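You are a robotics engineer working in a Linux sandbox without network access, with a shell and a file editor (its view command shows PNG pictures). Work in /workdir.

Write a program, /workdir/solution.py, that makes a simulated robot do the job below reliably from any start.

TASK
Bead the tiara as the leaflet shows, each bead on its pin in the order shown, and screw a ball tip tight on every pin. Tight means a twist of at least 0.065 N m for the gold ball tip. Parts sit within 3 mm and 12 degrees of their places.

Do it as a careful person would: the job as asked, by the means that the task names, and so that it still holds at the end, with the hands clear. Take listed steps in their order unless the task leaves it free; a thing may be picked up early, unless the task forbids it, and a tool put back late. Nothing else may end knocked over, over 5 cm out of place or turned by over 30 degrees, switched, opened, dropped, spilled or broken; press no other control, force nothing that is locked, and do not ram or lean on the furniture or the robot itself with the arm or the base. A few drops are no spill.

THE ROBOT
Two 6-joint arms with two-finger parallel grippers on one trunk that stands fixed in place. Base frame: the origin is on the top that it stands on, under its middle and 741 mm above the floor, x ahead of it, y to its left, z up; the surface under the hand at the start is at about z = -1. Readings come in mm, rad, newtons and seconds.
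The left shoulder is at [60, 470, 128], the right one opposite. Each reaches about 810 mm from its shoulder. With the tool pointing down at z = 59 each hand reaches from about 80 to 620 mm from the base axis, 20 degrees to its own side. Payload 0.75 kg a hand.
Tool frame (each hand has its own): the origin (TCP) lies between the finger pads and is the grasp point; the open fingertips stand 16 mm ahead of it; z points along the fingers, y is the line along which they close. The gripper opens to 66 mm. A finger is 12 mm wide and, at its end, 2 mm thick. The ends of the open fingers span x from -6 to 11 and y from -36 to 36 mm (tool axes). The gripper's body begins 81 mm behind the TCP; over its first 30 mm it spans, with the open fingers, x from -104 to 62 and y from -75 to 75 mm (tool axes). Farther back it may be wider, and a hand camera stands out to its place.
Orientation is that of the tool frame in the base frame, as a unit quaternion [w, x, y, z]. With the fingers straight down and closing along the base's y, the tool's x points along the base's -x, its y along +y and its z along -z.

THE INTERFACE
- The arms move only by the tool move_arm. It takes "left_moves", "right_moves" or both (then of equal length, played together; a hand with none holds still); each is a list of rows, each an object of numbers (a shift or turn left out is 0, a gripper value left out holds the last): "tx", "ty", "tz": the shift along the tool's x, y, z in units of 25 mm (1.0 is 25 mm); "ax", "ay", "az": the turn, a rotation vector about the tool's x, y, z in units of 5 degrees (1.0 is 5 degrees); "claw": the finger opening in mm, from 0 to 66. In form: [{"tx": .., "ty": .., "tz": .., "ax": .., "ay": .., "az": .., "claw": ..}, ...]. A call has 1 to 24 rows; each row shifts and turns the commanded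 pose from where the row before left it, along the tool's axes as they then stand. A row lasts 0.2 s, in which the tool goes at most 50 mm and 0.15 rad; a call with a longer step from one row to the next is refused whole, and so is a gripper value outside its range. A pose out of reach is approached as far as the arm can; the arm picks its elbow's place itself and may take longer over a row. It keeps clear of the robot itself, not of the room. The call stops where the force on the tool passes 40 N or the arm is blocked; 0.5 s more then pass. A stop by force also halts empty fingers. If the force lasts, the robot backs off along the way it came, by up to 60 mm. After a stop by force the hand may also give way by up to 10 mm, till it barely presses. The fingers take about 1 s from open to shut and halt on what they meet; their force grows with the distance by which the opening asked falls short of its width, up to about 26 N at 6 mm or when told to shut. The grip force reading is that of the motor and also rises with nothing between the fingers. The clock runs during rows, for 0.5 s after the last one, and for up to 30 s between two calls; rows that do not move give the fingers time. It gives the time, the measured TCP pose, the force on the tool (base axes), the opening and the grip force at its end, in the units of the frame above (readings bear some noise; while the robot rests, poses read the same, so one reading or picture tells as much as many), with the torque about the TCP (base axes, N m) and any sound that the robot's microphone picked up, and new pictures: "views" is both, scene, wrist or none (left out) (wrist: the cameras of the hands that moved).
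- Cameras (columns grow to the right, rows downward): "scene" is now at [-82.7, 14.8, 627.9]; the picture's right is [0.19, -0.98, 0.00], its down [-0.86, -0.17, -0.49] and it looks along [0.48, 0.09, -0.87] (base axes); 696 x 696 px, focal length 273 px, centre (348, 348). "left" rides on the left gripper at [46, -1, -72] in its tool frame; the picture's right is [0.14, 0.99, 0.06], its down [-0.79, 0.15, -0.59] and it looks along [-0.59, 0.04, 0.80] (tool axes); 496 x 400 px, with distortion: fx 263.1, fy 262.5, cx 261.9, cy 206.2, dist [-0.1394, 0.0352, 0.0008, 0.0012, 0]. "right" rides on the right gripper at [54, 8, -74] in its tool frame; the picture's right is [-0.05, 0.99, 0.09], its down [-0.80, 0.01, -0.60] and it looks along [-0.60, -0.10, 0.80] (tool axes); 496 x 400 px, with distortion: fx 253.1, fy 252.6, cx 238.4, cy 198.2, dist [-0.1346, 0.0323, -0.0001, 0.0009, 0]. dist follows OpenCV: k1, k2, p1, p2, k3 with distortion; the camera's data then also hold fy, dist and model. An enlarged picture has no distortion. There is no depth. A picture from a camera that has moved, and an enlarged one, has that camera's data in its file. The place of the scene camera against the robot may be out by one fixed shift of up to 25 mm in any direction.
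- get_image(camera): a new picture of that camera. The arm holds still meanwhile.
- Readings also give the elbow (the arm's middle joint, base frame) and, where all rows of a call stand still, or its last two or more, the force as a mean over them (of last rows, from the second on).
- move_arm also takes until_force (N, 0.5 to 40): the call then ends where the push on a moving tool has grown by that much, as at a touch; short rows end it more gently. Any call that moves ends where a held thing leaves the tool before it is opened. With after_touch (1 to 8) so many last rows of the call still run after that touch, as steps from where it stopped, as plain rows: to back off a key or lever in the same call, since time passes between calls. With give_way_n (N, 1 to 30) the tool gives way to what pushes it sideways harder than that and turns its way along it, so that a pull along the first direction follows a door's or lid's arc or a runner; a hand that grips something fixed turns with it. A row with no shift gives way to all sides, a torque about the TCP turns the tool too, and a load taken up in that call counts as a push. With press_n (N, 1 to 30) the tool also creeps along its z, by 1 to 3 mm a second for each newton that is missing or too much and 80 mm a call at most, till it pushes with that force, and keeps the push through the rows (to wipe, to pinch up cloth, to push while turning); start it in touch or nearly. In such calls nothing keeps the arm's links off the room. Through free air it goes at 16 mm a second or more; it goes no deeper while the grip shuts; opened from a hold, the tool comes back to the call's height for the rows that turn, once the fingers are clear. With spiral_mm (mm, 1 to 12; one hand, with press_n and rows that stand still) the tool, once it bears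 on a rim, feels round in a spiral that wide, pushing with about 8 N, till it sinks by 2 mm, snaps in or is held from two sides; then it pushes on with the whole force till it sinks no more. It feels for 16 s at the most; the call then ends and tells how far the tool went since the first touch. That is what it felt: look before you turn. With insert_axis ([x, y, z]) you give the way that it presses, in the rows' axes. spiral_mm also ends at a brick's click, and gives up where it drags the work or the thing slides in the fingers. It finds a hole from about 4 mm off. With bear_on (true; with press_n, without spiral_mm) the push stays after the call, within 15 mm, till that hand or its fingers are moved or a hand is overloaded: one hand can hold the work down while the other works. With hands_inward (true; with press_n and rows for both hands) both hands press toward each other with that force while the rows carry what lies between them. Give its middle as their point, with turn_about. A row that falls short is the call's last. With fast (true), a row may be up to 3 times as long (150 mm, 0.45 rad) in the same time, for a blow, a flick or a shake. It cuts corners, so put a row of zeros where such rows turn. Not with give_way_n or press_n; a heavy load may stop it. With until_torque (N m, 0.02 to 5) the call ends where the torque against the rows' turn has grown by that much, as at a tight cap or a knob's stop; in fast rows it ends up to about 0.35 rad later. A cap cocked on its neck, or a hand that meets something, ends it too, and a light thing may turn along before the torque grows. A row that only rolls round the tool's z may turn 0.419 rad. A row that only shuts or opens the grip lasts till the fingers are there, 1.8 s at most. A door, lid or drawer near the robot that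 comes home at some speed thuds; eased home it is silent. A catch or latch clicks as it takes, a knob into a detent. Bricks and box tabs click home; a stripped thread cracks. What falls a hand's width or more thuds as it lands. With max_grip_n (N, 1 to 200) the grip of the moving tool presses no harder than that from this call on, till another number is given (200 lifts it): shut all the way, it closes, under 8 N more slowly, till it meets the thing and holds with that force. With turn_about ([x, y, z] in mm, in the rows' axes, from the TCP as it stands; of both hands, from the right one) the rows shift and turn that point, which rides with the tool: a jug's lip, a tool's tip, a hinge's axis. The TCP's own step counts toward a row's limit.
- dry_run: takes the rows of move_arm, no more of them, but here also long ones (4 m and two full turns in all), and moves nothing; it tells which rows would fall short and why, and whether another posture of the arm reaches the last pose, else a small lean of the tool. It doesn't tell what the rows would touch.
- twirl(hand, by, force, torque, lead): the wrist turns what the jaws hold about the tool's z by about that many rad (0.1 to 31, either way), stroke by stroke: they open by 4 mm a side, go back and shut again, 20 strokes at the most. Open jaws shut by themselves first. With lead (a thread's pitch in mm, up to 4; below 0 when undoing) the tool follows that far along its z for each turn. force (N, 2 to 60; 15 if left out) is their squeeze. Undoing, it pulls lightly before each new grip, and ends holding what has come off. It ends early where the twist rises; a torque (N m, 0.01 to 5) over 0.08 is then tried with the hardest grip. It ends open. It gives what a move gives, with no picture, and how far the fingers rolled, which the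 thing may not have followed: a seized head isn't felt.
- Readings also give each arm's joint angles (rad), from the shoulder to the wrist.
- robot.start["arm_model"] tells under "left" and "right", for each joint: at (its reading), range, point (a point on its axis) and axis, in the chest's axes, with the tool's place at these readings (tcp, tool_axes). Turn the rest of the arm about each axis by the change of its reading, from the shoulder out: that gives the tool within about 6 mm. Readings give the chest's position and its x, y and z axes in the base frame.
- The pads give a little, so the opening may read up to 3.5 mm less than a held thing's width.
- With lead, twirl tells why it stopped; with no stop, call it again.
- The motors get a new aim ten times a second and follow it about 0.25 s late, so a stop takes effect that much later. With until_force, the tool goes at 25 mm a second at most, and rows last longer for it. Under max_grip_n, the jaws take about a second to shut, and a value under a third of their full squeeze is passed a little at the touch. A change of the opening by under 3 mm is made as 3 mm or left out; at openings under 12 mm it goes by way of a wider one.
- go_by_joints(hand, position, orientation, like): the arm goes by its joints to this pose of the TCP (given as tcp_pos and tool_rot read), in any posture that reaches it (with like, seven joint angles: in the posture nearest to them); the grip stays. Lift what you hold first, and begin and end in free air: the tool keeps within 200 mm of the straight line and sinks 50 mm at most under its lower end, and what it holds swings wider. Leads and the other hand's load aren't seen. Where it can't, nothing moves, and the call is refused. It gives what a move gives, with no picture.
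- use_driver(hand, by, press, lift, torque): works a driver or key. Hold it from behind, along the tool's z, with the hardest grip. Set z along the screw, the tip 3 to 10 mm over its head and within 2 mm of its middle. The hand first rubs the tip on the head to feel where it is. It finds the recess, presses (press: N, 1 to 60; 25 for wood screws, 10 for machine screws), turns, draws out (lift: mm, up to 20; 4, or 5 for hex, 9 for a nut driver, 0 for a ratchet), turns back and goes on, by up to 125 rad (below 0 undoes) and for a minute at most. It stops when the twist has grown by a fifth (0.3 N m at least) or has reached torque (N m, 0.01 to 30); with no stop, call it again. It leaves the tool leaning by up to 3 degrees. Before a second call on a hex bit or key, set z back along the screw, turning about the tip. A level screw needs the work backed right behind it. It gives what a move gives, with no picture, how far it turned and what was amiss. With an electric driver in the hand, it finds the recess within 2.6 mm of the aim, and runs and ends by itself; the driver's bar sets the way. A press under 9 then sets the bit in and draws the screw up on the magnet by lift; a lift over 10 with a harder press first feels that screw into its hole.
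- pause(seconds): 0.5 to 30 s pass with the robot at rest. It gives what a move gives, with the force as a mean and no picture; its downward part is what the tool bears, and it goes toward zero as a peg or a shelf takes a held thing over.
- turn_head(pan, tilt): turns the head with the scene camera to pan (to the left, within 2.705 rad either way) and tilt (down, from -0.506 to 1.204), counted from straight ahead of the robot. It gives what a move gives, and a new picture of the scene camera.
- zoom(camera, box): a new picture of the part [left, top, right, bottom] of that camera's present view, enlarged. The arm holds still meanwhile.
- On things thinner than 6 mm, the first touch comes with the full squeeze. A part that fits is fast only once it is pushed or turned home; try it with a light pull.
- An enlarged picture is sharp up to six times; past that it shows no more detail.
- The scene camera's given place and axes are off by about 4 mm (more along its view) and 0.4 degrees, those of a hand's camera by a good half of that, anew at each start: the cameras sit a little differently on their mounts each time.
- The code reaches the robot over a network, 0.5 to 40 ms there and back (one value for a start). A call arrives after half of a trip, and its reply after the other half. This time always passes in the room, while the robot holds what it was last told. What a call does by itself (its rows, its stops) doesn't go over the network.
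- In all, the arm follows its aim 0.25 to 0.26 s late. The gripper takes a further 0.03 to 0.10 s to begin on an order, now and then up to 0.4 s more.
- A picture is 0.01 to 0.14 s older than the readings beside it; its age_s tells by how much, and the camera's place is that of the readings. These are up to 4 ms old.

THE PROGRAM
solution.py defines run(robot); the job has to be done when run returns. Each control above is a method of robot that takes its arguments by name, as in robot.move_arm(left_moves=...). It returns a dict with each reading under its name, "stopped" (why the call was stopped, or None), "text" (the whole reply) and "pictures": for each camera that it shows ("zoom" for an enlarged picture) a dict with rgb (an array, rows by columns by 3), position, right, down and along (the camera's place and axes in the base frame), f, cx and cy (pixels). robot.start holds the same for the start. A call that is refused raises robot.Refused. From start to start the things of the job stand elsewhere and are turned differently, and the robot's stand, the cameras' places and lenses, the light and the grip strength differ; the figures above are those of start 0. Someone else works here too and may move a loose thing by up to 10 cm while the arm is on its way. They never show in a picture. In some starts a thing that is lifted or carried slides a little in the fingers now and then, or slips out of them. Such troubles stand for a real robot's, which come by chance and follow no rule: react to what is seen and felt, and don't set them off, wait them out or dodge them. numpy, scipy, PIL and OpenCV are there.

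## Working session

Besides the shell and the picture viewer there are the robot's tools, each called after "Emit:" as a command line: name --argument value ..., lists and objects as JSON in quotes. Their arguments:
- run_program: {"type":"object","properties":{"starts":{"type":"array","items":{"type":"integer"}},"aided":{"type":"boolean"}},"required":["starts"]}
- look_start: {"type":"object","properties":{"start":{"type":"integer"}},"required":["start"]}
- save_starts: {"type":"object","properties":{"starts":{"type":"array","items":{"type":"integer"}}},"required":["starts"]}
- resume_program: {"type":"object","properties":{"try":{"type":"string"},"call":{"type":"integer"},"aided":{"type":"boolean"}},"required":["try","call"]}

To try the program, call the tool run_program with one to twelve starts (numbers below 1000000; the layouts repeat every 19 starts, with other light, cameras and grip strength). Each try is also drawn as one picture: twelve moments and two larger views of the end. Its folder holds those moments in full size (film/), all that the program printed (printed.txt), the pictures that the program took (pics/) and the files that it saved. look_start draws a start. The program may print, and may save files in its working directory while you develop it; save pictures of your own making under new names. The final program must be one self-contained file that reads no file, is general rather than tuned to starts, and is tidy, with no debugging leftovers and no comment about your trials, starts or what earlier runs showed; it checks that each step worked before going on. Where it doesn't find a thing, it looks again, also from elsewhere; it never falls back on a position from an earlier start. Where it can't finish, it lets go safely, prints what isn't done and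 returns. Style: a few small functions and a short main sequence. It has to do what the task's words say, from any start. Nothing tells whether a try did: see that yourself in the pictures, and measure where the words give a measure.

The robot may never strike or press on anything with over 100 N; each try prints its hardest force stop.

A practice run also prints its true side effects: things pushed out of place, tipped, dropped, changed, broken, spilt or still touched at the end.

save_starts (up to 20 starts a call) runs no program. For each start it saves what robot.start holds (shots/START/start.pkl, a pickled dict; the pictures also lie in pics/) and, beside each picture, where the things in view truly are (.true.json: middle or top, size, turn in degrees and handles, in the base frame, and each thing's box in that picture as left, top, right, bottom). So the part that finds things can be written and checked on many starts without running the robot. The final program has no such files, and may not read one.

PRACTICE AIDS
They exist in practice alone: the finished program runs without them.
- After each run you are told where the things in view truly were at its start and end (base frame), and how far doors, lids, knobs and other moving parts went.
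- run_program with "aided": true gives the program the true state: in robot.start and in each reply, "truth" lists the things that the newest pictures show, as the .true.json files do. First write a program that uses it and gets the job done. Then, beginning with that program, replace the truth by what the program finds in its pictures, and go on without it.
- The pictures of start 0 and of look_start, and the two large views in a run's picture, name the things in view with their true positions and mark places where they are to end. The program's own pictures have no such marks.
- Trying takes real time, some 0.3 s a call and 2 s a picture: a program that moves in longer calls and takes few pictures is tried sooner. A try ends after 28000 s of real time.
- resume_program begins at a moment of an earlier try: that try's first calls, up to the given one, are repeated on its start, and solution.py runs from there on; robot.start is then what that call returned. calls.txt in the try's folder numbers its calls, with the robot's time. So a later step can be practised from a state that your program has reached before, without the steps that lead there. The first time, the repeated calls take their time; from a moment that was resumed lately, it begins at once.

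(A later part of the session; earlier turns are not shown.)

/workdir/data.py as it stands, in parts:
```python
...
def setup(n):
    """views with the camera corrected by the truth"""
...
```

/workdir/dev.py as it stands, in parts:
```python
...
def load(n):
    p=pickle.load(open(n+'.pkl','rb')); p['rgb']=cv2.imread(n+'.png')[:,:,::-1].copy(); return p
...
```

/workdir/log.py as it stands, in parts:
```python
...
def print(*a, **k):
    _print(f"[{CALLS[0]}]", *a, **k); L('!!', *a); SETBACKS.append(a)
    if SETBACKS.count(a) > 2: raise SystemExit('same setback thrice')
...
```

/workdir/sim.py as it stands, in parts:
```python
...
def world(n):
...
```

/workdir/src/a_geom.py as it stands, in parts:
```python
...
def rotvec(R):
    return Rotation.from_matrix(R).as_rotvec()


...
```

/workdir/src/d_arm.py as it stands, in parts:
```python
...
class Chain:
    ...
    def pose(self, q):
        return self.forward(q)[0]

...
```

```bash
cd /workdir && cat src/h_mount.py; cat dbg.py log.py
```

```text
# ---------------------------------------------------------------- threading and screwing

SCREW_GRIP = np.array([0.7, 0, 8.5])
TWIST = 0.085
STANDOFF = 19


def follow_tiara(cell, view):
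    """Bring the tiara's pose up to date by a close view."""
    tiara, scale = cell.tiara, view.px_per_mm(cell.tiara.pose.p + UP * 30)
    now = Pose([*tiara.pose.p[:2], cell.bench.board.p[2]], turn(UP * rotvec(tiara.pose.R)[2]))
    pose, share = best(view.fit(tiara, start, scale * np.array([2, 1.5, 1, 0.7, 0.6]), [3, 3, 0.4, 0.002, 0.002, 0.03])
                       for start in (now, view.align(tiara, now, 8)))
    if share < 0.3:
        raise Setback("the tiara is not where it was")
    tiara.pose = pose


def top_in(view, cell, arm, pin, reach):
    """Where the uppermost part on a pin shows, within a reach of its place; None if it is not there."""
    kind, seat = pin.stack[-1], cell.tiara.seat(pin, len(pin.stack) - 1)
    pose, share = best(kind.fit(view, start, [3, 3, 0.1], 0.01) for start in (Pose(seat), view.align(kind, Pose(seat), reach)))
    if share > (0.3 if kind.is_bead else 0.45) and kind.colour_shows(view, view.project(pose.p), view.px_per_mm(seat), arm.grey, expected=True):
        return pose.p


def follow_thread(cell, arm, pin, view):
    """Bring the tiara's pose up to date by the last bead and the thread of a pin; tells whether the thread is seen."""
    tiara, thread, bead = cell.tiara, Thread(cell.tiara.size), top_in(view, cell, arm, pin, 11)
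    if bead is None:
        raise Setback(f"the {pin.name} pin is not where it was")
    tiara.pull(pin, bead)
    start = view.align(thread, Pose(tiara.end(pin)), 2.5)
    pose, share = view.fit(thread, start, view.px_per_mm(bead) * np.array([0.7, 0.5, 0.4]), [1, 1] + [0.001] * 4)
    if share > 0.3 and not view.sample(view.hidden, view.project(pose(thread.solid))).mean() > 60:
        tiara.pull(pin, pose.p)
        return True
    return False


def strokes(cell, arm, pin, seat, kind):
    """Each clear screwing stroke round a pin, as its cost, the tool's axes at its start and its angle; best first."""
    ways = cell.bench.stances(arm, Pose(seat), 0, SCREW_GRIP - UP, span(kind), pin, STANDOFF + 3)
    ways = sorted(((arm.chain.inverse(pose)[5] * arm.chain.sense, cost, pose) for cost, pose in ways), key=first)
    return sorted(((0.2 * max(cost for _, cost, _ in ways[i:j + 1]) - min(end[0] - start[0], 4.5) + 0.01 * (j - i), start[2].R, end[0] - start[0])
                   for i, start in enumerate(ways) for j, end in enumerate(ways)
                   if j > i + 1 and end[0] - start[0] < (j - i + 0.5) * np.radians(15)), key=first)


def mounting(cell, arm, pin, held, slip=0):
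    """The axes with which a tool can put a held part on a pin, and the angle that it is free to roll from there; or None."""
    kind, tilt = held.kind, tilt_of(held.pose.axis) + slip
    seat = cell.tiara.seat(pin, len(pin.stack), kind)
    if held.crosswise or not kind.is_bead and abs(tilt) > 5:
        return None
    if not kind.is_bead:
        return next(((R, arc) for _, R, arc in strokes(cell, arm, pin, seat, kind)), None)
    rise = cell.tiara.end(pin)[2] + kind.height / 2 + STANDOFF - seat[2]
    return next(((pose.R, 0) for _, pose in cell.bench.stances(arm, Pose(seat), tilt, held.pose.p, span(kind), pin, rise)), None)


def plan(cell, part, pin):
    """Arm, pose and opening for taking a part, and whether it can then go straight to its pin; roomy grips come first."""
    kind, spots, upright = part.kind, cell.bench.clearings(cell.arms, part), part.pose.axis[2] > 0.9
    ends = {**LEANS, "pin": 0} if upright or kind.reach > 1.2 * kind.radius else LEANS
    for slack, leeway in ((9, 0), (5, 0), (5, 3), (5, 8)):
        grips = list(holds(cell, part, range(-90, 91, 6) if kind.is_bead else range(-138, 139, 6), slack, leeway))
        grips += [] if upright else sorted(crosswise_holds(cell, part, slack, leeway), key=first)[:6]
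        for _, end, (arm, pose, opening) in sorted(((cost + ends[end], end, grip) for cost, *grip in grips for end in ends), key=first):
            held = Held(part, pose)
            onward = all(mounting(cell, arm, pin, held, slip) for slip in (0, -3, 3)) if end == "pin" else placing(cell, arm, held, end, spots)
            if onward and cell.can_go(arm, pose.moved(UP * HOVER)):
                return arm, pose, opening, end == "pin"
    raise Setback(f"no hand can take the {kind.name}")


def fetch(cell, kind, pin):
    """Get a part into a hand that can put it on a pin, setting it upright or handing it over on the way if need be."""
    part = locate(cell, kind, cell.tiara.pose(pin.foot * [1, 8, 0]))
    for _ in range(7):
        arm, pose, opening, direct = plan(cell, part, pin)
        if take(cell, arm, part, pose, opening):
            if direct:
                return arm
            set_down(cell, arm)
            part = locate(cell, kind, cell.bench.loose[-1].pose.p)
    raise Setback(f"the {kind.name} cannot be brought to the {pin.name} pin")


def engagement(cell, arm, pin):
    """How far a pin's end has gone into the held part."""
    return cell.tiara.end(pin)[2] + arm.held.kind.height / 2 - arm.tool(arm.held.pose.p)[2]


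def take_aim(cell, arm, pin):
    """Hover over a pin and see just where its end and the held part are; gives the angle that the hand is free to roll."""
    tiara, held, kind = cell.tiara, arm.held, arm.held.kind
    for _ in range(4):
        (R, arc), axis, end = mounting(cell, arm, pin, held) or (None, None), held.pose.axis, tiara.end(pin)
        if R is None:
            raise Setback(f"the {kind.name} is held badly for the {pin.name} pin")
        cell.go(arm, Pose(end + UP * (kind.height / 2 + STANDOFF) - R @ held.pose.p, R))
        view = arm.look(end + UP * 4, 45 if kind.is_bead else 24)
        follow_held(arm, view)
        if kind.is_bead:
            follow_tiara(cell, view)
        if (kind.is_bead or follow_thread(cell, arm, pin, view)) and angle(axis, held.pose.axis) < 0.12 and length(tiara.end(pin) - end) < 5:
            return arc
    raise Setback(f"the end of the {pin.name} pin is not seen well")


def enter(cell, arm, pin, nudge):
    """Lower the held part onto the end of a pin; gives the tool's pose for the moment they meet."""
    held = arm.held
    R = turn(np.cross(arm.tool.R @ held.pose.axis, UP)) @ arm.tool.R
    meeting = Pose(cell.tiara.end(pin) + UP * held.kind.height / 2 + nudge * unit(np.cross(R[:, 1], UP)) - R @ held.pose.p, R)
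    for height in (10, 5.5, 3.5, 2):
        arm.glide(meeting.moved(UP * height))
    arm.glide(meeting.moved(UP * -5.5), touching=True)
    return meeting


def slide_home(cell, arm, pin, meeting):
    """Lower a bead down its pin; tells whether it went all the way."""
    kind = arm.held.kind
    way = cell.tiara.end(pin)[2] + kind.height / 2 - cell.tiara.seat(pin, len(pin.stack), kind)[2] - 1.5
    for asked, further in ((5.5, 10), (10, way)):
        if engagement(cell, arm, pin) < asked - 3.5:
            return False
        arm.glide(meeting.moved(UP * -further), touching=True)
    return engagement(cell, arm, pin) > way - 6


def comes_along(cell, arm, pin):
    """Pull the held ball tip up a little; tells whether the beads of a pin are seen to rise with it."""
    down, before = arm.tool, arm.look(cell.tiara.end(pin), 24)
    follow_held(arm, before)
    beads = np.vstack([kind.solid + cell.tiara.seat(pin, place) for place, kind in enumerate(pin.stack)][-2:])
    beads = beads[before.sample(before.hidden, before.project(beads)) == 0]
    colours = before.sample(before.log, before.project(beads))
    for height, odds in ((6, 1.3), (9, 1.0)):
        arm.glide(down.moved(UP * height - 0.2 * height * down.R[:, 0]))
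        after = arm.look(cell.tiara.end(pin), 24)
        carried = (after.camera * before.camera.inverse())(beads)
        if_left, if_carried = (length(after.sample(after.log, after.project(points)) - colours).sum() for points in (beads, carried))
        if if_left > odds * if_carried:
            return True
    return False


def start_thread(cell, arm, pin, arc):
    """Give a ball tip its first turn, and let it go if the thread has taken; tells whether it has."""
    stroke, _ = arm.roll(min(arc, 1.3), until_torque=TWIST)
    down = arm.tool
    if not comes_along(cell, arm, pin):
        return False
    arm.glide(down, touching=True)
    arm.grip(span(arm.held.kind))
    arm.roll(-stroke)
    return True


def mount(cell, arm, pin):
    """Put the held part on a pin and let it go."""
    kind = arm.held.kind
    for nudge in (0, 0, 1.2, -1.2):
        arc = take_aim(cell, arm, pin)
        meeting = enter(cell, arm, pin, nudge)
        if slide_home(cell, arm, pin, meeting) if kind.is_bead else start_thread(cell, arm, pin, arc):
            arm.grip(span(kind))
            arm.held = None
            pin.stack.append(kind)
            return
        arm.rise(engagement(cell, arm, pin) + 8)
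    raise Setback(f"the {kind.name} does not go onto the {pin.name} pin")


def sight_top(cell, arm, pin):
    return top_in(arm.look(cell.tiara.seat(pin, len(pin.stack) - 1), 22), cell, arm, pin, 7)


def is_on(cell, pin):
    """Whether the uppermost part that is thought to be on a pin is seen there from one of two sides."""
    seat = cell.tiara.seat(pin, len(pin.stack) - 1)
    return any(sight_top(cell, arm, pin) is not None for arm in circle(cell, seat, pin, 2))


def straddle(cell, arm, pin, R):
    """Centre the open fingers on the ball tip of a pin."""
    tiara, place = cell.tiara, len(pin.stack) - 1
    seen = sight_top(cell, arm, pin)
    if seen is None:
        raise Setback(f"the ball tip is not seen on the {pin.name} pin")
    tiara.pull(pin, seen)
    goal = Pose(tiara.seat(pin, place) - UP * 0.6 - R @ SCREW_GRIP, R)
    for _ in range(3):
        if length((goal.p - arm.tool.p) @ R / [1.0, 1.5, 1.8]) > 1 or angle(R[:, 0], arm.tool.R[:, 0]) > 0.1:
            arm.glide(goal)


def tighten(cell, pin):
    """Screw the ball tip of a pin down, stroke by stroke, till it has withstood the twist twice."""
    kind, seat = pin.stack[-1], cell.tiara.seat(pin, len(pin.stack) - 1)
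    ways = [(cost + length(arm.tool.p - seat), arm, R, arc) for arm in cell.arms for cost, R, arc in strokes(cell, arm, pin, seat, kind)[:1]]
    if not ways:
        raise Setback(f"no hand can turn the ball tip of the {pin.name} pin")
    (_, arm, R, arc), turned, stops = min(ways, key=first), 0.0, 0
    if length(arm.tool.p - seat) > 18:
        cell.go(arm, Pose(seat + UP * HOVER - R @ SCREW_GRIP, R), span(kind))
        straddle(cell, arm, pin, R)
    while turned < 12 * np.pi:
        straddle(cell, arm, pin, R)
        arm.grip(0)
        if arm.opening < 2 * kind.radius - 5:
            raise Setback(f"no ball tip is felt on the {pin.name} pin")
        stroke, stopped = arm.roll(arc, until_torque=TWIST)
        gripped, stops = abs(arm.opening - 2 * kind.radius + 1) < 2.5, (stops + 1) * stopped
        arm.grip(span(kind))
        if stops > 1 and stroke < 0.5 and gripped:
            return
        arm.roll(-stroke)
        turned += max(stroke, 1)
    raise Setback(f"the ball tip of the {pin.name} pin does not get tight")


def withdraw(cell, arm):
    """Lift a hand straight up till it is clear of the floor and of any pin under it."""
    at = arm.tool.p
    tops = [end[2] + 30 for end in map(cell.tiara.end, cell.tiara.pins) if length((end - at)[:2]) < 25]
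    height = max([cell.bench.floor(at)[2] + 35, *tops]) - at[2]
    if height > 3:
        arm.rise(height)


# ---- development only
import pickle, time, os, sys
TRUTH = [None]; CALLS = [0]
np.set_printoptions(precision=2, suppress=True, linewidth=170)
_N = [0]
def _save(view, tag, **k):
    n = f"v{_N[0]:03d}_{tag}"; _N[0] += 1; view.name = n
    pic = dict(view.pic); cv2.imwrite(n + ".png", pic.pop("rgb")[:, :, ::-1])
    pic.update(k, cam=(view.camera.p, view.camera.R), hidden=np.packbits(view.hidden > 0)); pickle.dump(pic, open(n + ".pkl", "wb"))
_vi = View.__init__
def _vinit(self, picture, camera): _vi(self, picture, camera); self.pic = picture
View.__init__ = _vinit
_look = Arm.look
def _lk(self, point, radius):
    v = _look(self, point, radius)
    _save(v, self.side[0] + '_' + sys._getframe(1).f_code.co_name, q=self.q, side=self.side, opening=self.opening, tool=(self.tool.p, self.tool.R), eye=(self.eye.p, self.eye.R), point=point, grey=self.grey,
          held=self.held and (self.held.kind.name, self.held.pose.p, self.held.pose.R), truth=TRUTH[0], caller=sys._getframe(1).f_code.co_name, tiara=(CELL.tiara.pose.p, CELL.tiara.pose.R, CELL.tiara.size, [[k.name for k in p.stack] for p in CELL.tiara.pins]))
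    return v
Arm.look = _lk
_ci = Cell.__init__
def _cinit(self, robot):
    global CELL
    CELL = self; _ci(self, robot)
Cell.__init__ = _cinit
_ov = Cell.overlook
def _over(self, point, radius):
    v = _ov(self, point, radius); _save(v, "s", point=point); return v
Cell.overlook = _over
def state(c):
    return dict(tiara=(c.tiara.pose.p.tolist(), rotvec(c.tiara.pose.R).tolist(), float(c.tiara.size)), leaflet=(c.bench.leaflet.pose.p.tolist(), rotvec(c.bench.leaflet.pose.R).tolist()),
                arms=[((a.nominal.at - a.chain.at).tolist(), a.eye.p.tolist(), rotvec(a.eye.R).tolist(), a.grey.tolist()) for a in c.arms])
def restore(c, s):
    P = lambda p, r: Pose(p, turn(r))
    c.tiara.pose, c.tiara.size, c.bench.leaflet.pose = P(*s["tiara"][:2]), s["tiara"][2], P(*s["leaflet"])
    c.bench.kit = c.tiara.pose
    for a, (o, p, r, g) in zip(c.arms, s["arms"]): a.chain, a.eye, a.grey = Chain(c.robot.start, a.side, np.array(o)), P(p, r), np.array(g)
def resumed(robot, startfile, statefile):
    now = robot.start; s = pickle.load(open(startfile, 'rb')); s.update({k: v for k, v in now.items() if k != 'pictures'}); robot.start = s
    c = Cell(robot); restore(c, pickle.load(open(statefile, 'rb'))); c.kinds = {name: Kind(name, c.tiara.size) for name in KINDS}
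    return c
def show(arm,tag):
    r=arm.reply; s=arm.side; print(tag,'tool',arm.tool.p,'roll',round(arm.q[5],2),'open',arm.opening,'grip',r[s+'_grip_force'],'F',r[s+'_contact_force'],'T',r[s+'_torque'],'t',r['time'])
def extra(r): return ' | '.join(l for l in r['text'].split('\n') if not l.startswith(('left_','right_','chest','head','time')))


def L(*a):
    with open('log.txt', 'a') as f: _print(f"[{CALLS[0]} v{_N[0]-1} {time.time()-T0:.0f}s]", *a, file=f)
_print = print
def print(*a, **k):
    _print(f"[{CALLS[0]}]", *a, **k); L('!!', *a); SETBACKS.append(a)
    if SETBACKS.count(a) > 2: raise SystemExit('same setback thrice')
SETBACKS = []
T0 = time.time()
def hook_robot(robot):
    def wrap(name):
        f = getattr(robot, name)
        def g(**k):
            CALLS[0] += 1; r = f(**k)
            if name == 'zoom': TRUTH[0] = r.get('truth')
            if name == 'move_arm':
                e = extra(r)
                if r['stopped'] and 'torque grew' not in r['stopped'] or any(w in e for w in ('reach', 'short', 'sound', 'thud', 'click', 'crack')): L('   reply:', e[:260])
            return r
        return g
    class R:
        start, Refused = robot.start, robot.Refused
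    for n in ('zoom', 'move_arm', 'turn_head', 'pause'): setattr(R, n, staticmethod(wrap(n)))
    return R
def true_of(name, p):
    ts = [t for t in TRUTH[0] or [] if t['name'].endswith(name) and length(np.subtract(t['centre'], p)) < 30]
    t = min(ts, key=lambda t: length(np.subtract(t['centre'], p)), default=None)
    return t and f"true{np.subtract(t['centre'], p).round(1)} tilt {t.get('tilt')} yaw {t['yaw']}"
def azel(a): return f"lean {np.degrees(angle(a, UP)):.0f} az {np.degrees(np.arctan2(a[1], a[0])):.0f}"
def W(name, after, before=None):
    f = globals()[name]
    def g(*a, **k):
        b = before(*a, **k) if before else None
        r = f(*a, **k); after(r, b, *a, **k); return r
    globals()[name] = g
_learn = Part.learn
def _ln(self, view, pixel):
    r = _learn(self, view, pixel)
    if r:
        L('  learn', self.kind.name[:4], f"{FIT[0]:.2f}", self.pose.p.round(1), azel(self.pose.axis), f"lead {self.lead:.2f}", true_of(self.kind.name, self.pose.p))
    else: L('  NO FIT', f"{FIT[0]:.2f}")
    return r
Part.learn = _ln
W('watch', lambda r, b, cell, arm, part: r or L('  NOT SEEN', part.kind.name, part.pose.p, true_of(part.kind.name, part.pose.p)))
W('plan', lambda r, b, cell, part, pin: L(' plan', r[0].side, f"tilt {tilt_of(r[1].R[2]):.0f} phi {tilt_of(Held(part, r[1]).pose.axis):.0f} open {r[2]:.0f}", 'direct' if r[3] else 'stage', 'CROSS' * bool(Held(part, r[1]).crosswise)))
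W('take', lambda r, b, cell, arm, *a: L(' take', r, r and (arm.held.pose.p.round(1), arm.opening, arm.reply[arm.side + '_grip_force'])))
W('follow_held', lambda r, b, arm, view: L(f"  held {FIT[0]:.2f}", arm.held.pose.p.round(1), 'moved', (arm.held.pose.p - b).round(1), azel(arm.tool.R @ arm.held.pose.axis), true_of(arm.held.kind.name, arm.tool(arm.held.pose.p))), lambda arm, view: arm.held.pose.p)
W('follow_tiara', lambda r, b, cell, view: L(f"  tiara {FIT[0]:.2f} moved", (cell.tiara.pose.p - b.p).round(1), f"{np.degrees(rotvec(cell.tiara.pose.R @ b.R.T)[2]):.1f}", true_of('band', cell.tiara.pose(np.array([-15, 0, 46]) * cell.tiara.size))), lambda cell, view: cell.tiara.pose)
W('set_down', lambda r, b, cell, arm: L(' set down', cell.bench.loose[-1].pose.p.round(1), azel(arm.tool.R @ b.pose.axis)), lambda cell, arm: arm.held)
W('enter', lambda r, b, cell, arm, pin, nudge: L('  enter', nudge, 'misses', *[m.round(1) for m in MISS[-3:]], 'F', arm.reply[arm.side + '_contact_force']))
W('slide_home', lambda r, b, cell, arm, pin, m: L('  slide', r, *[m.round(1) for m in MISS[-2:]], 'F', arm.reply[arm.side + '_contact_force']))
W('start_thread', lambda r, b, cell, arm, pin, m: L('  start', r, 'off', (b(arm.held.pose.p) - cell.tiara.seat(pin, len(pin.stack), arm.held.kind)).round(1) @ np.eye(3)), lambda cell, arm, pin, m: arm.tool)
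W('sight_top', lambda r, b, cell, arm, pin: L('  top', None if r is None else ((r - cell.tiara.seat(pin, len(pin.stack) - 1)).round(1), 'in tool', arm.tool.inverse()(r).round(1)), f"{FIT[0]:.2f}", true_of(pin.stack[-1].name, cell.tiara.seat(pin, len(pin.stack) - 1))))
W('follow_thread', lambda r, b, cell, arm, pin, view: L(f"  thread {r} bead {FIT[0]:.2f} th {LASTFIT[0]:.2f} moved", (cell.tiara.end(pin) - b).round(1), true_of('band', cell.tiara.pose(np.array([-15, 0, 46]) * cell.tiara.size))), lambda cell, arm, pin, view: cell.tiara.end(pin))
W('comes_along', lambda r, b, cell, arm, pin: L('  along', r, (arm.tool.p - b).round(1), 'F', arm.reply[arm.side + '_contact_force'], true_of('band', cell.tiara.pose(np.array([-15, 0, 46]) * cell.tiara.size))), lambda cell, arm, pin: arm.tool.p)
LASTFIT = [0]; _vf = View.fit
def _vfit(*a):
    r = _vf(*a); LASTFIT[0] = r[1]; return r
View.fit = _vfit
W('do_step', lambda *a: None, lambda cell, pin, kind: (L('STEP', kind.name, pin.name), pickle.dump(dict(state(cell), stacks=[[k.name for k in p.stack] for p in cell.tiara.pins], head=(cell.head.p, cell.head.R), lens=cell.lens, grey=cell.grey, kit=(cell.bench.kit.p, cell.bench.kit.R),
  loose=[(p.kind.name, p.pose.p) for p in cell.bench.loose], aims=[a.aim for a in cell.arms], step=(pin.name, kind.name)), open(f'step{CALLS[0]}.pkl', 'wb'))))
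MISS, FIT = [], [0]
_best = best
def best(fits):
    r = _best(fits); FIT[0] = r[1]; return r
_glide = Arm.glide
def _gl(self, goal, *a, **k):
    _glide(self, goal, *a, **k); MISS.append(self.tool.p - goal.p)
Arm.glide = _gl
_roll = Arm.roll
def _rl(self, by, **k):
    p = self.tool.p; r = _roll(self, by, **k)
    if by > 0: L(f"  stroke {np.degrees(r[0]):.0f}/{np.degrees(by):.0f}", 'STOP' * r[1], 'drift', (self.tool.p - p).round(1), 'w', self.opening, 'F', self.reply[self.side + '_contact_force'], 'T', self.reply[self.side + '_torque'][2])
    return r
Arm.roll = _rl
_survey = Cell.survey
def _sur(self):
    _survey(self); pickle.dump(state(self), open('state.pkl', 'wb')); L('survey', [(p.kind.name[:4], *p.pose.p.round().astype(int).tolist()) for p in self.bench.loose])
Cell.survey = _sur
_cal = Cell.calibrate
def _cl(self):
    _cal(self); L('calibrated', self.tiara.pose.p, round(self.tiara.size, 3), *[np.degrees(a.nominal.at - a.chain.at).round(1) for a in self.arms])
Cell.calibrate = _cl
_run = run
def run(robot):
    pickle.dump(robot.start, open('start.pkl', 'wb')); _run(hook_robot(robot)); L('END')
```

```bash
cd /workdir && ls shots | head -50; ls shots/13 shots/13/pics; ls runs/028_start13 runs/028_start13/film; cat runs/028_start13/calls.txt | cut -c1-400; cat runs/028_start13/printed.txt; cat mont.py; cat sim.py
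```

```text
0
1
10
11
12
13
14
15
16
17
18
2
3
4
5
6
7
8
9
shots/13:
pics
start.pkl

shots/13/pics:
000_left.json
000_left.png
000_left.true.json
000_right.json
000_right.png
000_right.true.json
000_scene.json
000_scene.png
000_scene.true.json
runs/028_start13:
calls.txt
film
film.png
log.txt
pics
printed.txt
solution.py
start.pkl

runs/028_start13/film:
00_0s.png
01_0s.png
02_0s.png
03_0s.png
04_0s.png
05_0s.png
06_5s.png
07_5s.png
08_5s.png
09_5s.png
10_5s.png
11_5s.png
1 2.2 s move_arm
2 4.6 s move_arm
[2] Stopped: the right arm was stopped in row 9 (right hand): the arm was blocked (upper arm on something outside); the commanded pose is now the measured one
[2] Not done: purple bead on the centre pin, blue bead on the left outer pin, red bead on the left inner pin, red bead on the right inner pin, blue bead on the right outer pin, white bead on the right inner pin, white bead on the centre pin, white bead on the left inner pin, red bead on the centre pin, blue bead on the centre pin, ball tip on the left inner pin, ball tip on the right inner pin, ball tip on the right outer pin, ball tip on the left outer pin, ball tip on the centre pin
import cv2,numpy as np,sys,glob,os
def mont(files,out='/workdir/pics/a.png',cols=3,w=496,label=True):
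    ims=[]
    for f in files:
        im=cv2.imread(f) if isinstance(f,str) else f
        im=cv2.resize(im,(w,int(im.shape[0]*w/im.shape[1])),interpolation=cv2.INTER_AREA)
        if label and isinstance(f,str): cv2.putText(im,os.path.basename(f)[:-4],(3,14),0,.45,(0,255,255),1)
        ims.append(im)
    rows=[]
    for i in range(0,len(ims),cols):
        r=ims[i:i+cols]; h=max(x.shape[0] for x in r); o=np.zeros((h,w*min(cols,len(ims)),3),np.uint8)
        for j,x in enumerate(r): o[:x.shape[0],j*w:j*w+w]=x
        rows.append(o)
    cv2.imwrite(out,np.vstack(rows))
if __name__=='__main__':
    mont(sys.argv[3:],cols=int(sys.argv[1]),w=int(sys.argv[2]))
from data import *
import dev, io, contextlib
G=dev.__dict__
def kname(n): return {'gold ball tip':'ball tip'}.get(n, ' '.join(n.split()[-2:]))
def world(n):
    T,V,tr,shift,sh=setup(n)
    if not any('band' in t['name'] for t in tr):
        d=[np.array(t['centre'])-T.pose(np.array(p)*T.size) for t in tr for k,p in (('yellow',[-41,-236,6.5]),('green',[-101,236,8])) if k in t['name']]
        if d:
            d=np.mean(d,0)*[1,1,0]; T.pose=T.pose.moved(d); V['mid'].camera=V['mid'].camera.moved(d)
        else: print('no fix for',n)
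    r=FakeRobot(f'/workdir/shots/{n}/start.pkl'); c=Cell(r)
    c.tiara.pose,c.tiara.size=T.pose,T.size; c.bench.kit=T.pose; c.kinds={k:Kind(k,T.size) for k in KINDS}
    c.find_leaflet(V['mid']); parts=[]
    for t in tr:
        k=kname(t['name'])
        if k in KINDS:
            p=Part(c.kinds[k],t['centre']); R=np.array(t['axes']).T if 'axes' in t else None
            tilt=np.radians(t.get('tilt',0) or 0); az=t['yaw']
            ax=R[:,2] if R is not None else level(az-90)*np.sin(tilt)+UP*np.cos(tilt)
            if p.kind.is_bead and ax[2]<0: ax=-ax
            if ax[2]<.99: p.pose.R=standing(ax)
            dz=p.pose.p[2]-p.kind.depth(ax)-T.pose.p[2]; p.pose.p[2]=T.pose.p[2]+min((0,-11.5*T.size,12*T.size),key=lambda z:abs(z-dz))+p.kind.depth(ax); parts.append(p)
    c.bench.loose=parts
    for a in c.arms: a.q=a.aim=a.park
    return c
LOG=[]
def f_follow(s,path,speed=200,opening=None,touching=False):
    s.q=s.aim=path[-1]
    if opening is not None: s.opening=opening
def f_grip(s,o): s.opening=o if o else CUR[0].radius*2-1
def f_roll(s,by,**k): s.q=s.q+np.eye(6)[5]*by*s.chain.sense; return by,False
CUR=[None]
Arm.follow=f_follow; Arm.grip=f_grip; Arm.roll=f_roll; Arm.look=lambda *a:None
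def f_watch(c,a,p): p.sightings.append(0); p.lead=1; CUR[0]=p.kind; return True
G['watch']=f_watch; G['follow_held']=lambda *a:1; G['follow_thread']=G['follow_tiara']=lambda *a:1; G['sight_top']=lambda c,a,pin:c.tiara.seat(pin,len(pin.stack)-1)
Cell.survey=lambda s:None
def f_start(c,a,pin,m): return True
G['start_thread']=f_start
def f_tighten(c,pin):
    k,seat=pin.stack[-1],c.tiara.seat(pin,len(pin.stack)-1); a=min(c.arms,key=lambda a:length(a.tool.p-seat)); LOG.append(f"arc{np.degrees(G['strokes'](c,a,pin,seat,k)[0][2]):.0f}")
G['tighten']=f_tighten
_take=G['take']
def f_take(c,a,p,pose,o):
    (cl,m)=a.cloud(o); gap=(c.bench.gaps(pose(cl),c.bench.columns(p))-m).min(1); gap=np.sort(gap)[:2]; gap=gap[0] if gap[0]<0 else gap[1]
    r=_take(c,a,p,pose,o); LOG.append(f"{a.side[0].upper()}{'X' if a.held.crosswise else ''}{tilt_of(a.held.pose.axis):.0f}({gap:.0f}{'n' if o<2*p.kind.radius+8 else ''})"); return r
G['take']=f_take
_sd=G['set_down']
def f_sd(c,a):
    h=a.held; hp=h.pose; _rise=a.rise; ax=[]
    def rise(x): ax.append((a.tool*hp).axis); _rise(x)
    a.rise=rise; _sd(c,a); p=c.bench.loose[-1]; del a.rise; lean=np.degrees(angle(ax[0],UP)); LOG.append(f"down[{p.pose.p[0]:.0f},{p.pose.p[1]:.0f},{p.pose.p[2]-c.tiara.pose.p[2]:.0f};{lean:.0f}]")
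    if lean>25: p.pose.R=standing(ax[0])
G['set_down']=f_sd
_sf=Bench.route
def f_route(s,arm,goal):
    p=_sf(s,arm,goal)
    if p is None or sys._getframe(1).f_code.co_name=='can_go': return p
    sf=s.shortfall(arm,[arm.q]+p)
    if sf>0 or len(p)>3: LOG.append(f'<sf{sf:.0f},{len(p)}>')
    return p
Bench.route=f_route
if __name__=='__main__':
  for n in map(int,sys.argv[1:]):
    c=world(n); t0=time.time(); print('== layout',n,c.tiara.pose.p,round(c.tiara.size,2),len(c.bench.loose),len(c.bench.clearings(c.arms,None)))
    out=[]
    for name,k in STEPS:
        pin=next(p for p in c.tiara.pins if p.name==name); LOG.clear(); t1=time.time()
        try:
            G['mount'](c,G['fetch'](c,c.kinds[k],pin),pin); G['finish'](c,pin)
        except Setback as e:
            LOG.append('!!!!! '+str(e))
            for a in c.arms: a.held=None; a.q=a.park
        out.append(f"{k[:4]}:{' '.join(LOG)}"+(f" {time.time()-t1:.0f}s" if time.time()-t1>8 else ''))
    print(' | '.join(out)); print('time',round(time.time()-t0),flush=True)
```

```bash
cd /workdir && python3 mont.py 2 800 runs/028_start13/film/00_0s.png runs/028_start13/film/11_5s.png shots/13/pics/000_scene.png shots/7/pics/000_scene.png; python3 - <<'E'
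import pickle,numpy as np
s=pickle.load(open('shots/13/start.pkl','rb'))
print({k:v for k,v in s.items() if k not in('pictures','arm_model','text','truth')})
import json
print([ (t['name'],t.get('centre'),t.get('size')) for t in json.load(open('shots/13/pics/000_scene.true.json'))] if isinstance(json.load(open('shots/13/pics/000_scene.true.json')),list) else json.load(open('shots/13/pics/000_scene.true.json')).keys())
print(s['arm_model']['right'])
E
```

```text
{'stopped': None, 'time': 0.0, 'left_tcp_pos': [349.1, 459.1, 290.3], 'left_tool_rot': [-0.006, -0.001, 1.0, 0.003], 'left_contact_force': [0.4, 0.1, 0.1], 'left_torque': [-0.05, -0.03, 0.02], 'left_gripper_width': 66.0, 'left_grip_force': 0.0, 'left_joint angles': [0.04, -0.206, 0.0, 1.588, -0.003, 1.772, 0.04], 'left_elbow': [57.3, 470.0, 433.9], 'right_tcp_pos': [394.8, -468.8, 202.7], 'right_tool_rot': [-0.008, 0.001, 1.0, 0.001], 'right_contact_force': [-0.7, -0.7, 0.3], 'right_torque': [0.0, -0.06, 0.01], 'right_gripper_width': 66.0, 'right_grip_force': 0.1, 'right_joint angles': [0.002, -0.066, 0.0, 1.735, 0.002, 1.491, 0.002], 'right_elbow': [99.9, -470.1, 431.0], 'chest position': [0.1, -0.0, 127.9], 'chest axes': [[1.0, 0.0, 0.0], [0.0, 1.0, 0.0], [0.0, 0.0, 1.0]], 'head pan, tilt': [0.325, 1.037]}
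dict_keys(['time_s', 'things'])
{'at': [0.00157, -0.06632, 0.0, 1.73416, 0.00244, 1.49103, 0.00175], 'range': [[-3.05433, 3.05433], [-1.81514, 1.22173], [0.0, 0.0], [0.03491, 3.10669], [-3.05433, 3.05433], [-1.8326, 2.19911], [-3.05433, 3.05433]], 'point': [[60.0, -470.0, -48.0], [60.0, -470.0, 0.0], [60.0, -470.0, 0.0], [99.5, -469.9, 303.3], [298.6, -469.6, 283.9], [398.1, -469.5, 274.3], [396.3, -469.2, 169.5]], 'axis': [[0.0, 0.0, 1.0], [-0.0016, 1.0, 0.0], [0.0, 0.0, 0.0], [-0.0016, 1.0, 0.0], [0.9953, 0.0016, -0.0969], [-0.0014, 1.0, 0.0025], [-0.0172, 0.0025, -0.9998]], 'slides': [False, False, False, False, False, False, False], 'tcp': [394.7, -469.0, 74.5], 'tool_axes': [[-0.9999, 0.0011, 0.0165], [0.0012, 1.0, 0.0025], [-0.0165, 0.0025, -0.9999]]}
```

View /workdir/pics/a.png

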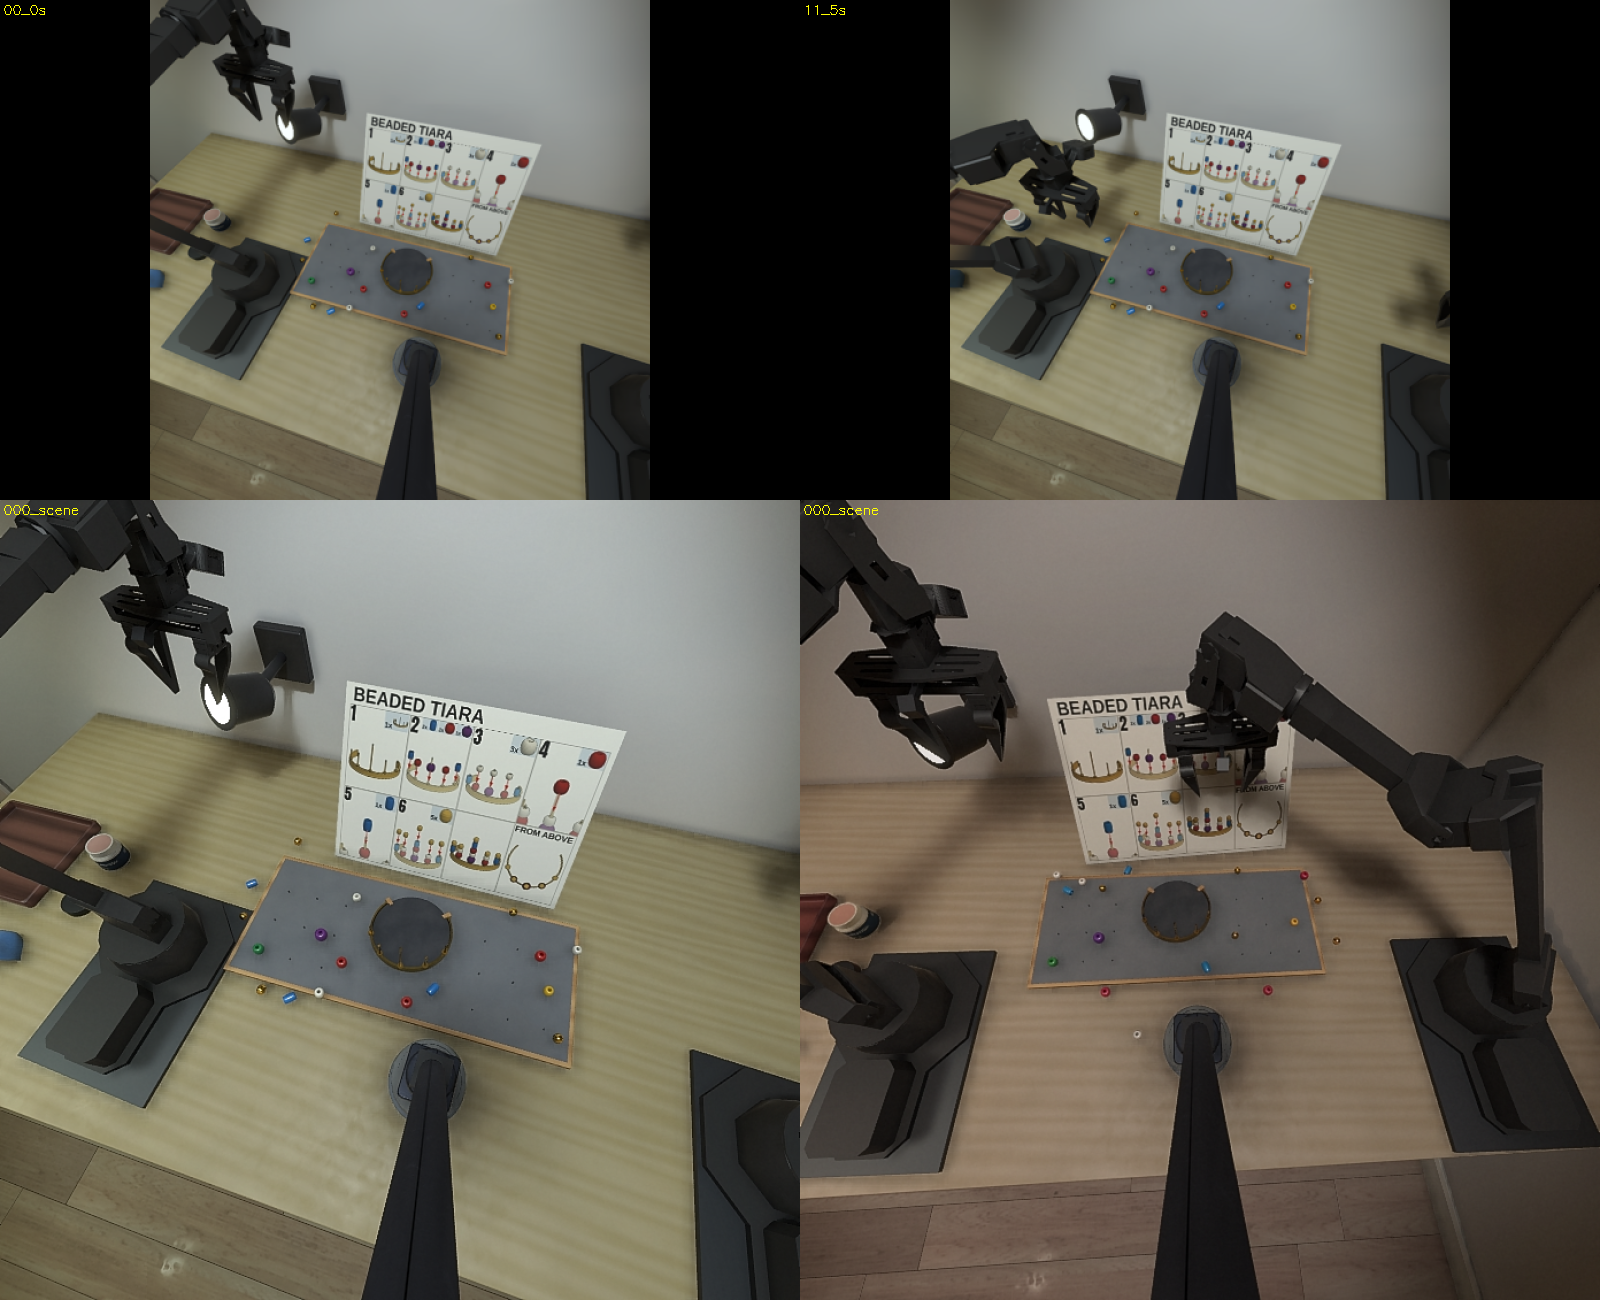

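```bash
cd /workdir && cat data.py dev.py | head -70; python3 - <<'E'
import json,pickle,numpy as np
for n in range(19):
    th={}
    for c in ('scene','left','right'):
        for t in json.load(open(f'shots/{n}/pics/000_{c}.true.json'))['things']:
            th[t['name']+str(t.get('centre'))]=t
    s=pickle.load(open(f'shots/{n}/start.pkl','rb'))
    print(n, np.round(s['left_tcp_pos']), np.round(s['right_tcp_pos']), [(t['name'][:14],np.round(t.get('centre',t.get('top',[0]))).astype(int).tolist(),t.get('yaw')) for t in th.values() if 'bead' not in t['name'] and 'tip' not in t['name']])
E
```

```text
from dev import *
import re
DIRS={int(d.split('start')[1])-19:d for d in glob.glob('/workdir/runs/01[345]_start*')}
def truth(n):
    T=pickle.load(open(DIRS[n]+'/T.pkl','rb'))+pickle.load(open(f'/workdir/shots/{n}/start.pkl','rb')).get('truth',[])
    for f in glob.glob(f'/workdir/shots/{n}/pics/*.true.json'):
        import json; j=json.load(open(f)); T+=j if isinstance(j,list) else j.get('things',[])
    out=[]
    for t in T:
        if not any(o['name']==t['name'] and np.linalg.norm(np.subtract(o['centre'],t['centre']))<4 for o in out): out.append(t)
    return out
def find_tiara(v,T):
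    found=[]
    for rise in(-45,0,45):
        P=v.align(T,Pose([290,15,5+rise]),170)
        found+=[v.fit(T,v.align(T,P.moved(0,UP*a),12),[4,4,3,2,2],[20,20,20,.005,.005,.05]) for a in(-.1,0,.1)]
    return max(found,key=lambda f:f[1])
SIZE={}
def setup(n):
    """views with the camera corrected by the truth"""
    f=f'/workdir/pics/setup{n}.pkl'; T=Tiara(); tr=truth(n)
    if not os.path.exists(f):
        v=lv(DIRS[n]+'/mid'); tt=[t for t in tr if 'band' in t['name']]
        T.size=tt[0]['size'][0]/141 if tt else {5:1.03,7:.955,13:.98,18:.95}[n]
        P,sh=find_tiara(v,T); shift=np.zeros(3)
        if tt: shift=np.array(tt[0]['centre'],float)+P.R[:,0]*15*T.size-UP*46*T.size-P.p
        else: shift=UP*({5:7,7:1,13:3,18:3}[n]-P.p[2])
        pickle.dump((T.size,P.p+shift,P.R,shift,sh),open(f,'wb'))
    T.size,p,R,shift,sh=pickle.load(open(f,'rb')); T.pose=Pose(p,R)
    V={k:lv(DIRS[n]+'/'+k) for k in['mid']+[f'tile{i}' for i in range(6)]}
    for v in V.values(): v.camera=v.camera.moved(shift)
    return T,V,tr,shift,sh
import glob,os,sys,pickle,time
for f in sorted(glob.glob('/workdir/src/*.py')): exec(compile(open(f).read(),f,'exec'))
np.set_printoptions(precision=2, suppress=True, linewidth=160)
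from mont import mont
def load(n):
    p=pickle.load(open(n+'.pkl','rb')); p['rgb']=cv2.imread(n+'.png')[:,:,::-1].copy(); return p
def lv(n):
    p=load(n); v=View(p,Pose(*p['cam']) if 'cam' in p else camera_of(p)); v.pic=p; return v
class FakeRobot:
    def __init__(s,path): s.start=pickle.load(open(path,'rb'))
def draw(view,thing=None,pose=None,reach=3,k=2,crop=None,gamma=1,im=None):
    if im is None:
        im=cv2.resize(np.clip(np.exp(view.log)-15,0,255)[:,:,::-1],None,fx=k,fy=k,interpolation=cv2.INTER_CUBIC)
        im=(255*(np.clip(im,0,255)/255.)**gamma).astype(np.uint8).copy()
    if thing is None: return im
    pts,nrm,tn=thing.outline(view,pose); u=view.project(pts)
    if len(u):
        m,s=view.edges(u,nrm,tn,reach)
        for p,a,b in zip(u,m,s): cv2.circle(im,tuple(int(round(x*16)) for x in (p+.5)*k-.5),16,(0,255,0) if abs(a)<1 and b>.05 else (255,0,255),-1,cv2.LINE_AA,4)
    if crop is not None and len(u):
        c=((u.max(0)+u.min(0))/2*k); h=(u.max(0)-u.min(0)).max()*k*crop/2
        im=cv2.getRectSubPix(im,(int(2*h),int(2*h)),(float(c[0]),float(c[1])))
    return im
0 [321. 147. 226.] [ 270. -102.  274.] [('tiara band', [342, 43, 56], -84.0)]
1 [335. 250. 280.] [346. -66. 215.] [('tiara band', [300, 101, 45], -84.0)]
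2 [287.  16. 225.] [ 312. -278.  324.] [('tiara band', [230, -10, 57], -96.0)]
3 [312. 279. 261.] [287. -26. 226.] [('tiara band', [247, -22, 59], -93.0)]
4 [302. 290. 326.] [348. -60. 219.] [('tiara band', [343, 25, 51], -97.0)]
5 [315. 159. 246.] [ 334. -114.  222.] []
6 [275. 223. 301.] [288. -14. 219.] [('tiara band', [325, -11, 52], -90.0)]
7 [318. 272. 311.] [350. -48. 214.] [('tiara leaflet', [465, 18, 123], -86.0)]
8 [323. 142. 224.] [ 295. -193.  260.] [('tiara band', [305, 33, 54], -90.0)]
9 [288.  20. 242.] [ 415. -403.  246.] [('tiara band', [278, -67, 52], -93.0)]
10 [335. 107. 215.] [ 314. -160.  216.] [('tiara band', [304, 4, 44], -84.0), ('tiara leaflet', [581, 1, 123], -85.0)]
11 [329. 124. 223.] [ 324. -138.  222.] [('tiara band', [266, 9, 52], -88.0), ('tiara leaflet', [526, 15, 129], -94.0)]
12 [328. 259. 274.] [288.  -9. 217.] [('tiara band', [285, 45, 46], -89.0)]
13 [349. 459. 290.] [ 395. -469.  203.] []
14 [344.  75. 218.] [ 319. -151.  241.] [('tiara band', [299, -67, 50], -89.0)]
15 [305. 348. 291.] [288. -18. 217.] [('tiara band', [320, 20, 50], -86.0)]
16 [293. 197. 309.] [342. -84. 223.] [('tiara band', [305, -33, 53], -90.0)]
17 [322. 145. 274.] [ 332. -120.  223.] [('tiara band', [318, -32, 57], -95.0)]
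18 [312. 401. 266.] [ 395. -469.  203.] []
```

```bash
cd /workdir && cat > t1.py <<'E'
from sim import *
ims=[]
for n in range(19):
    c=world(n); T,V,tr,shift,sh=setup(n)
    print(n,c.tiara.pose.p.round(),round(np.degrees(rotvec(c.tiara.pose.R)[2]),1),'leaf',c.bench.leaflet.pose.p.round(),round(np.degrees(rotvec(c.bench.leaflet.pose.R)[2]),1))
    pickle.dump((c.tiara.pose.p,c.tiara.pose.R,c.bench.leaflet.pose.p,c.bench.leaflet.pose.R),open(f'pics/w{n}.pkl','wb'))
E
python3 t1.py; python3 mont.py 5 380 $(for n in $(seq 0 18); do echo shots/$n/pics/000_scene.png; done)
```

```text
0 [357.  45.  10.] 6.1 leaf [504.  51.   1.] 10.0
1 [314. 102.   1.] 5.9 leaf [480. 113.  -8.] 8.3
2 [245. -12.  11.] -6.4 leaf [405. -65.   2.] -6.8
3 [263. -23.  11.] -4.1 leaf [416. -34.   2.] 1.8
4 [358.  23.   4.] -6.9 leaf [512.  19.  -5.] -5.0
5 [343.  50.   7.] 6.5 leaf [490.  64.  -2.] 12.1
6 [340. -11.   5.] -0.5 leaf [476. -15.  -4.] 4.1
7 [239.  27.   1.] 0.6 leaf [377.   4.  -8.] 3.7
8 [320.  33.   9.] -0.6 leaf [474.  38.  -0.] -4.9
9 [293. -68.   5.] -3.1 leaf [ 449. -105.   -4.] -7.0
10 [318.   5.   1.] 5.7 leaf [485.  -7.  -8.] 5.3
11 [281.   9.   7.] 1.9 leaf [430.  22.  -2.] -4.2
12 [299.  45.   3.] 0.8 leaf [450.  45.  -6.] -2.7
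13 [214.  92.   3.] 2.5 leaf [338.  75.  -6.] 2.2
14 [315. -67.   2.] 0.8 leaf [465. -87.  -7.] -3.5
15 [335.  21.   3.] 4.2 leaf [503.  27.  -6.] 4.7
16 [319. -33.   9.] -0.1 leaf [470. -47.  -0.] -0.9
17 [334. -33.   8.] -4.9 leaf [483. -46.  -1.] -10.1
18 [237.  53.   3.] 0.8 leaf [394.  13.  -6.] 3.5
```

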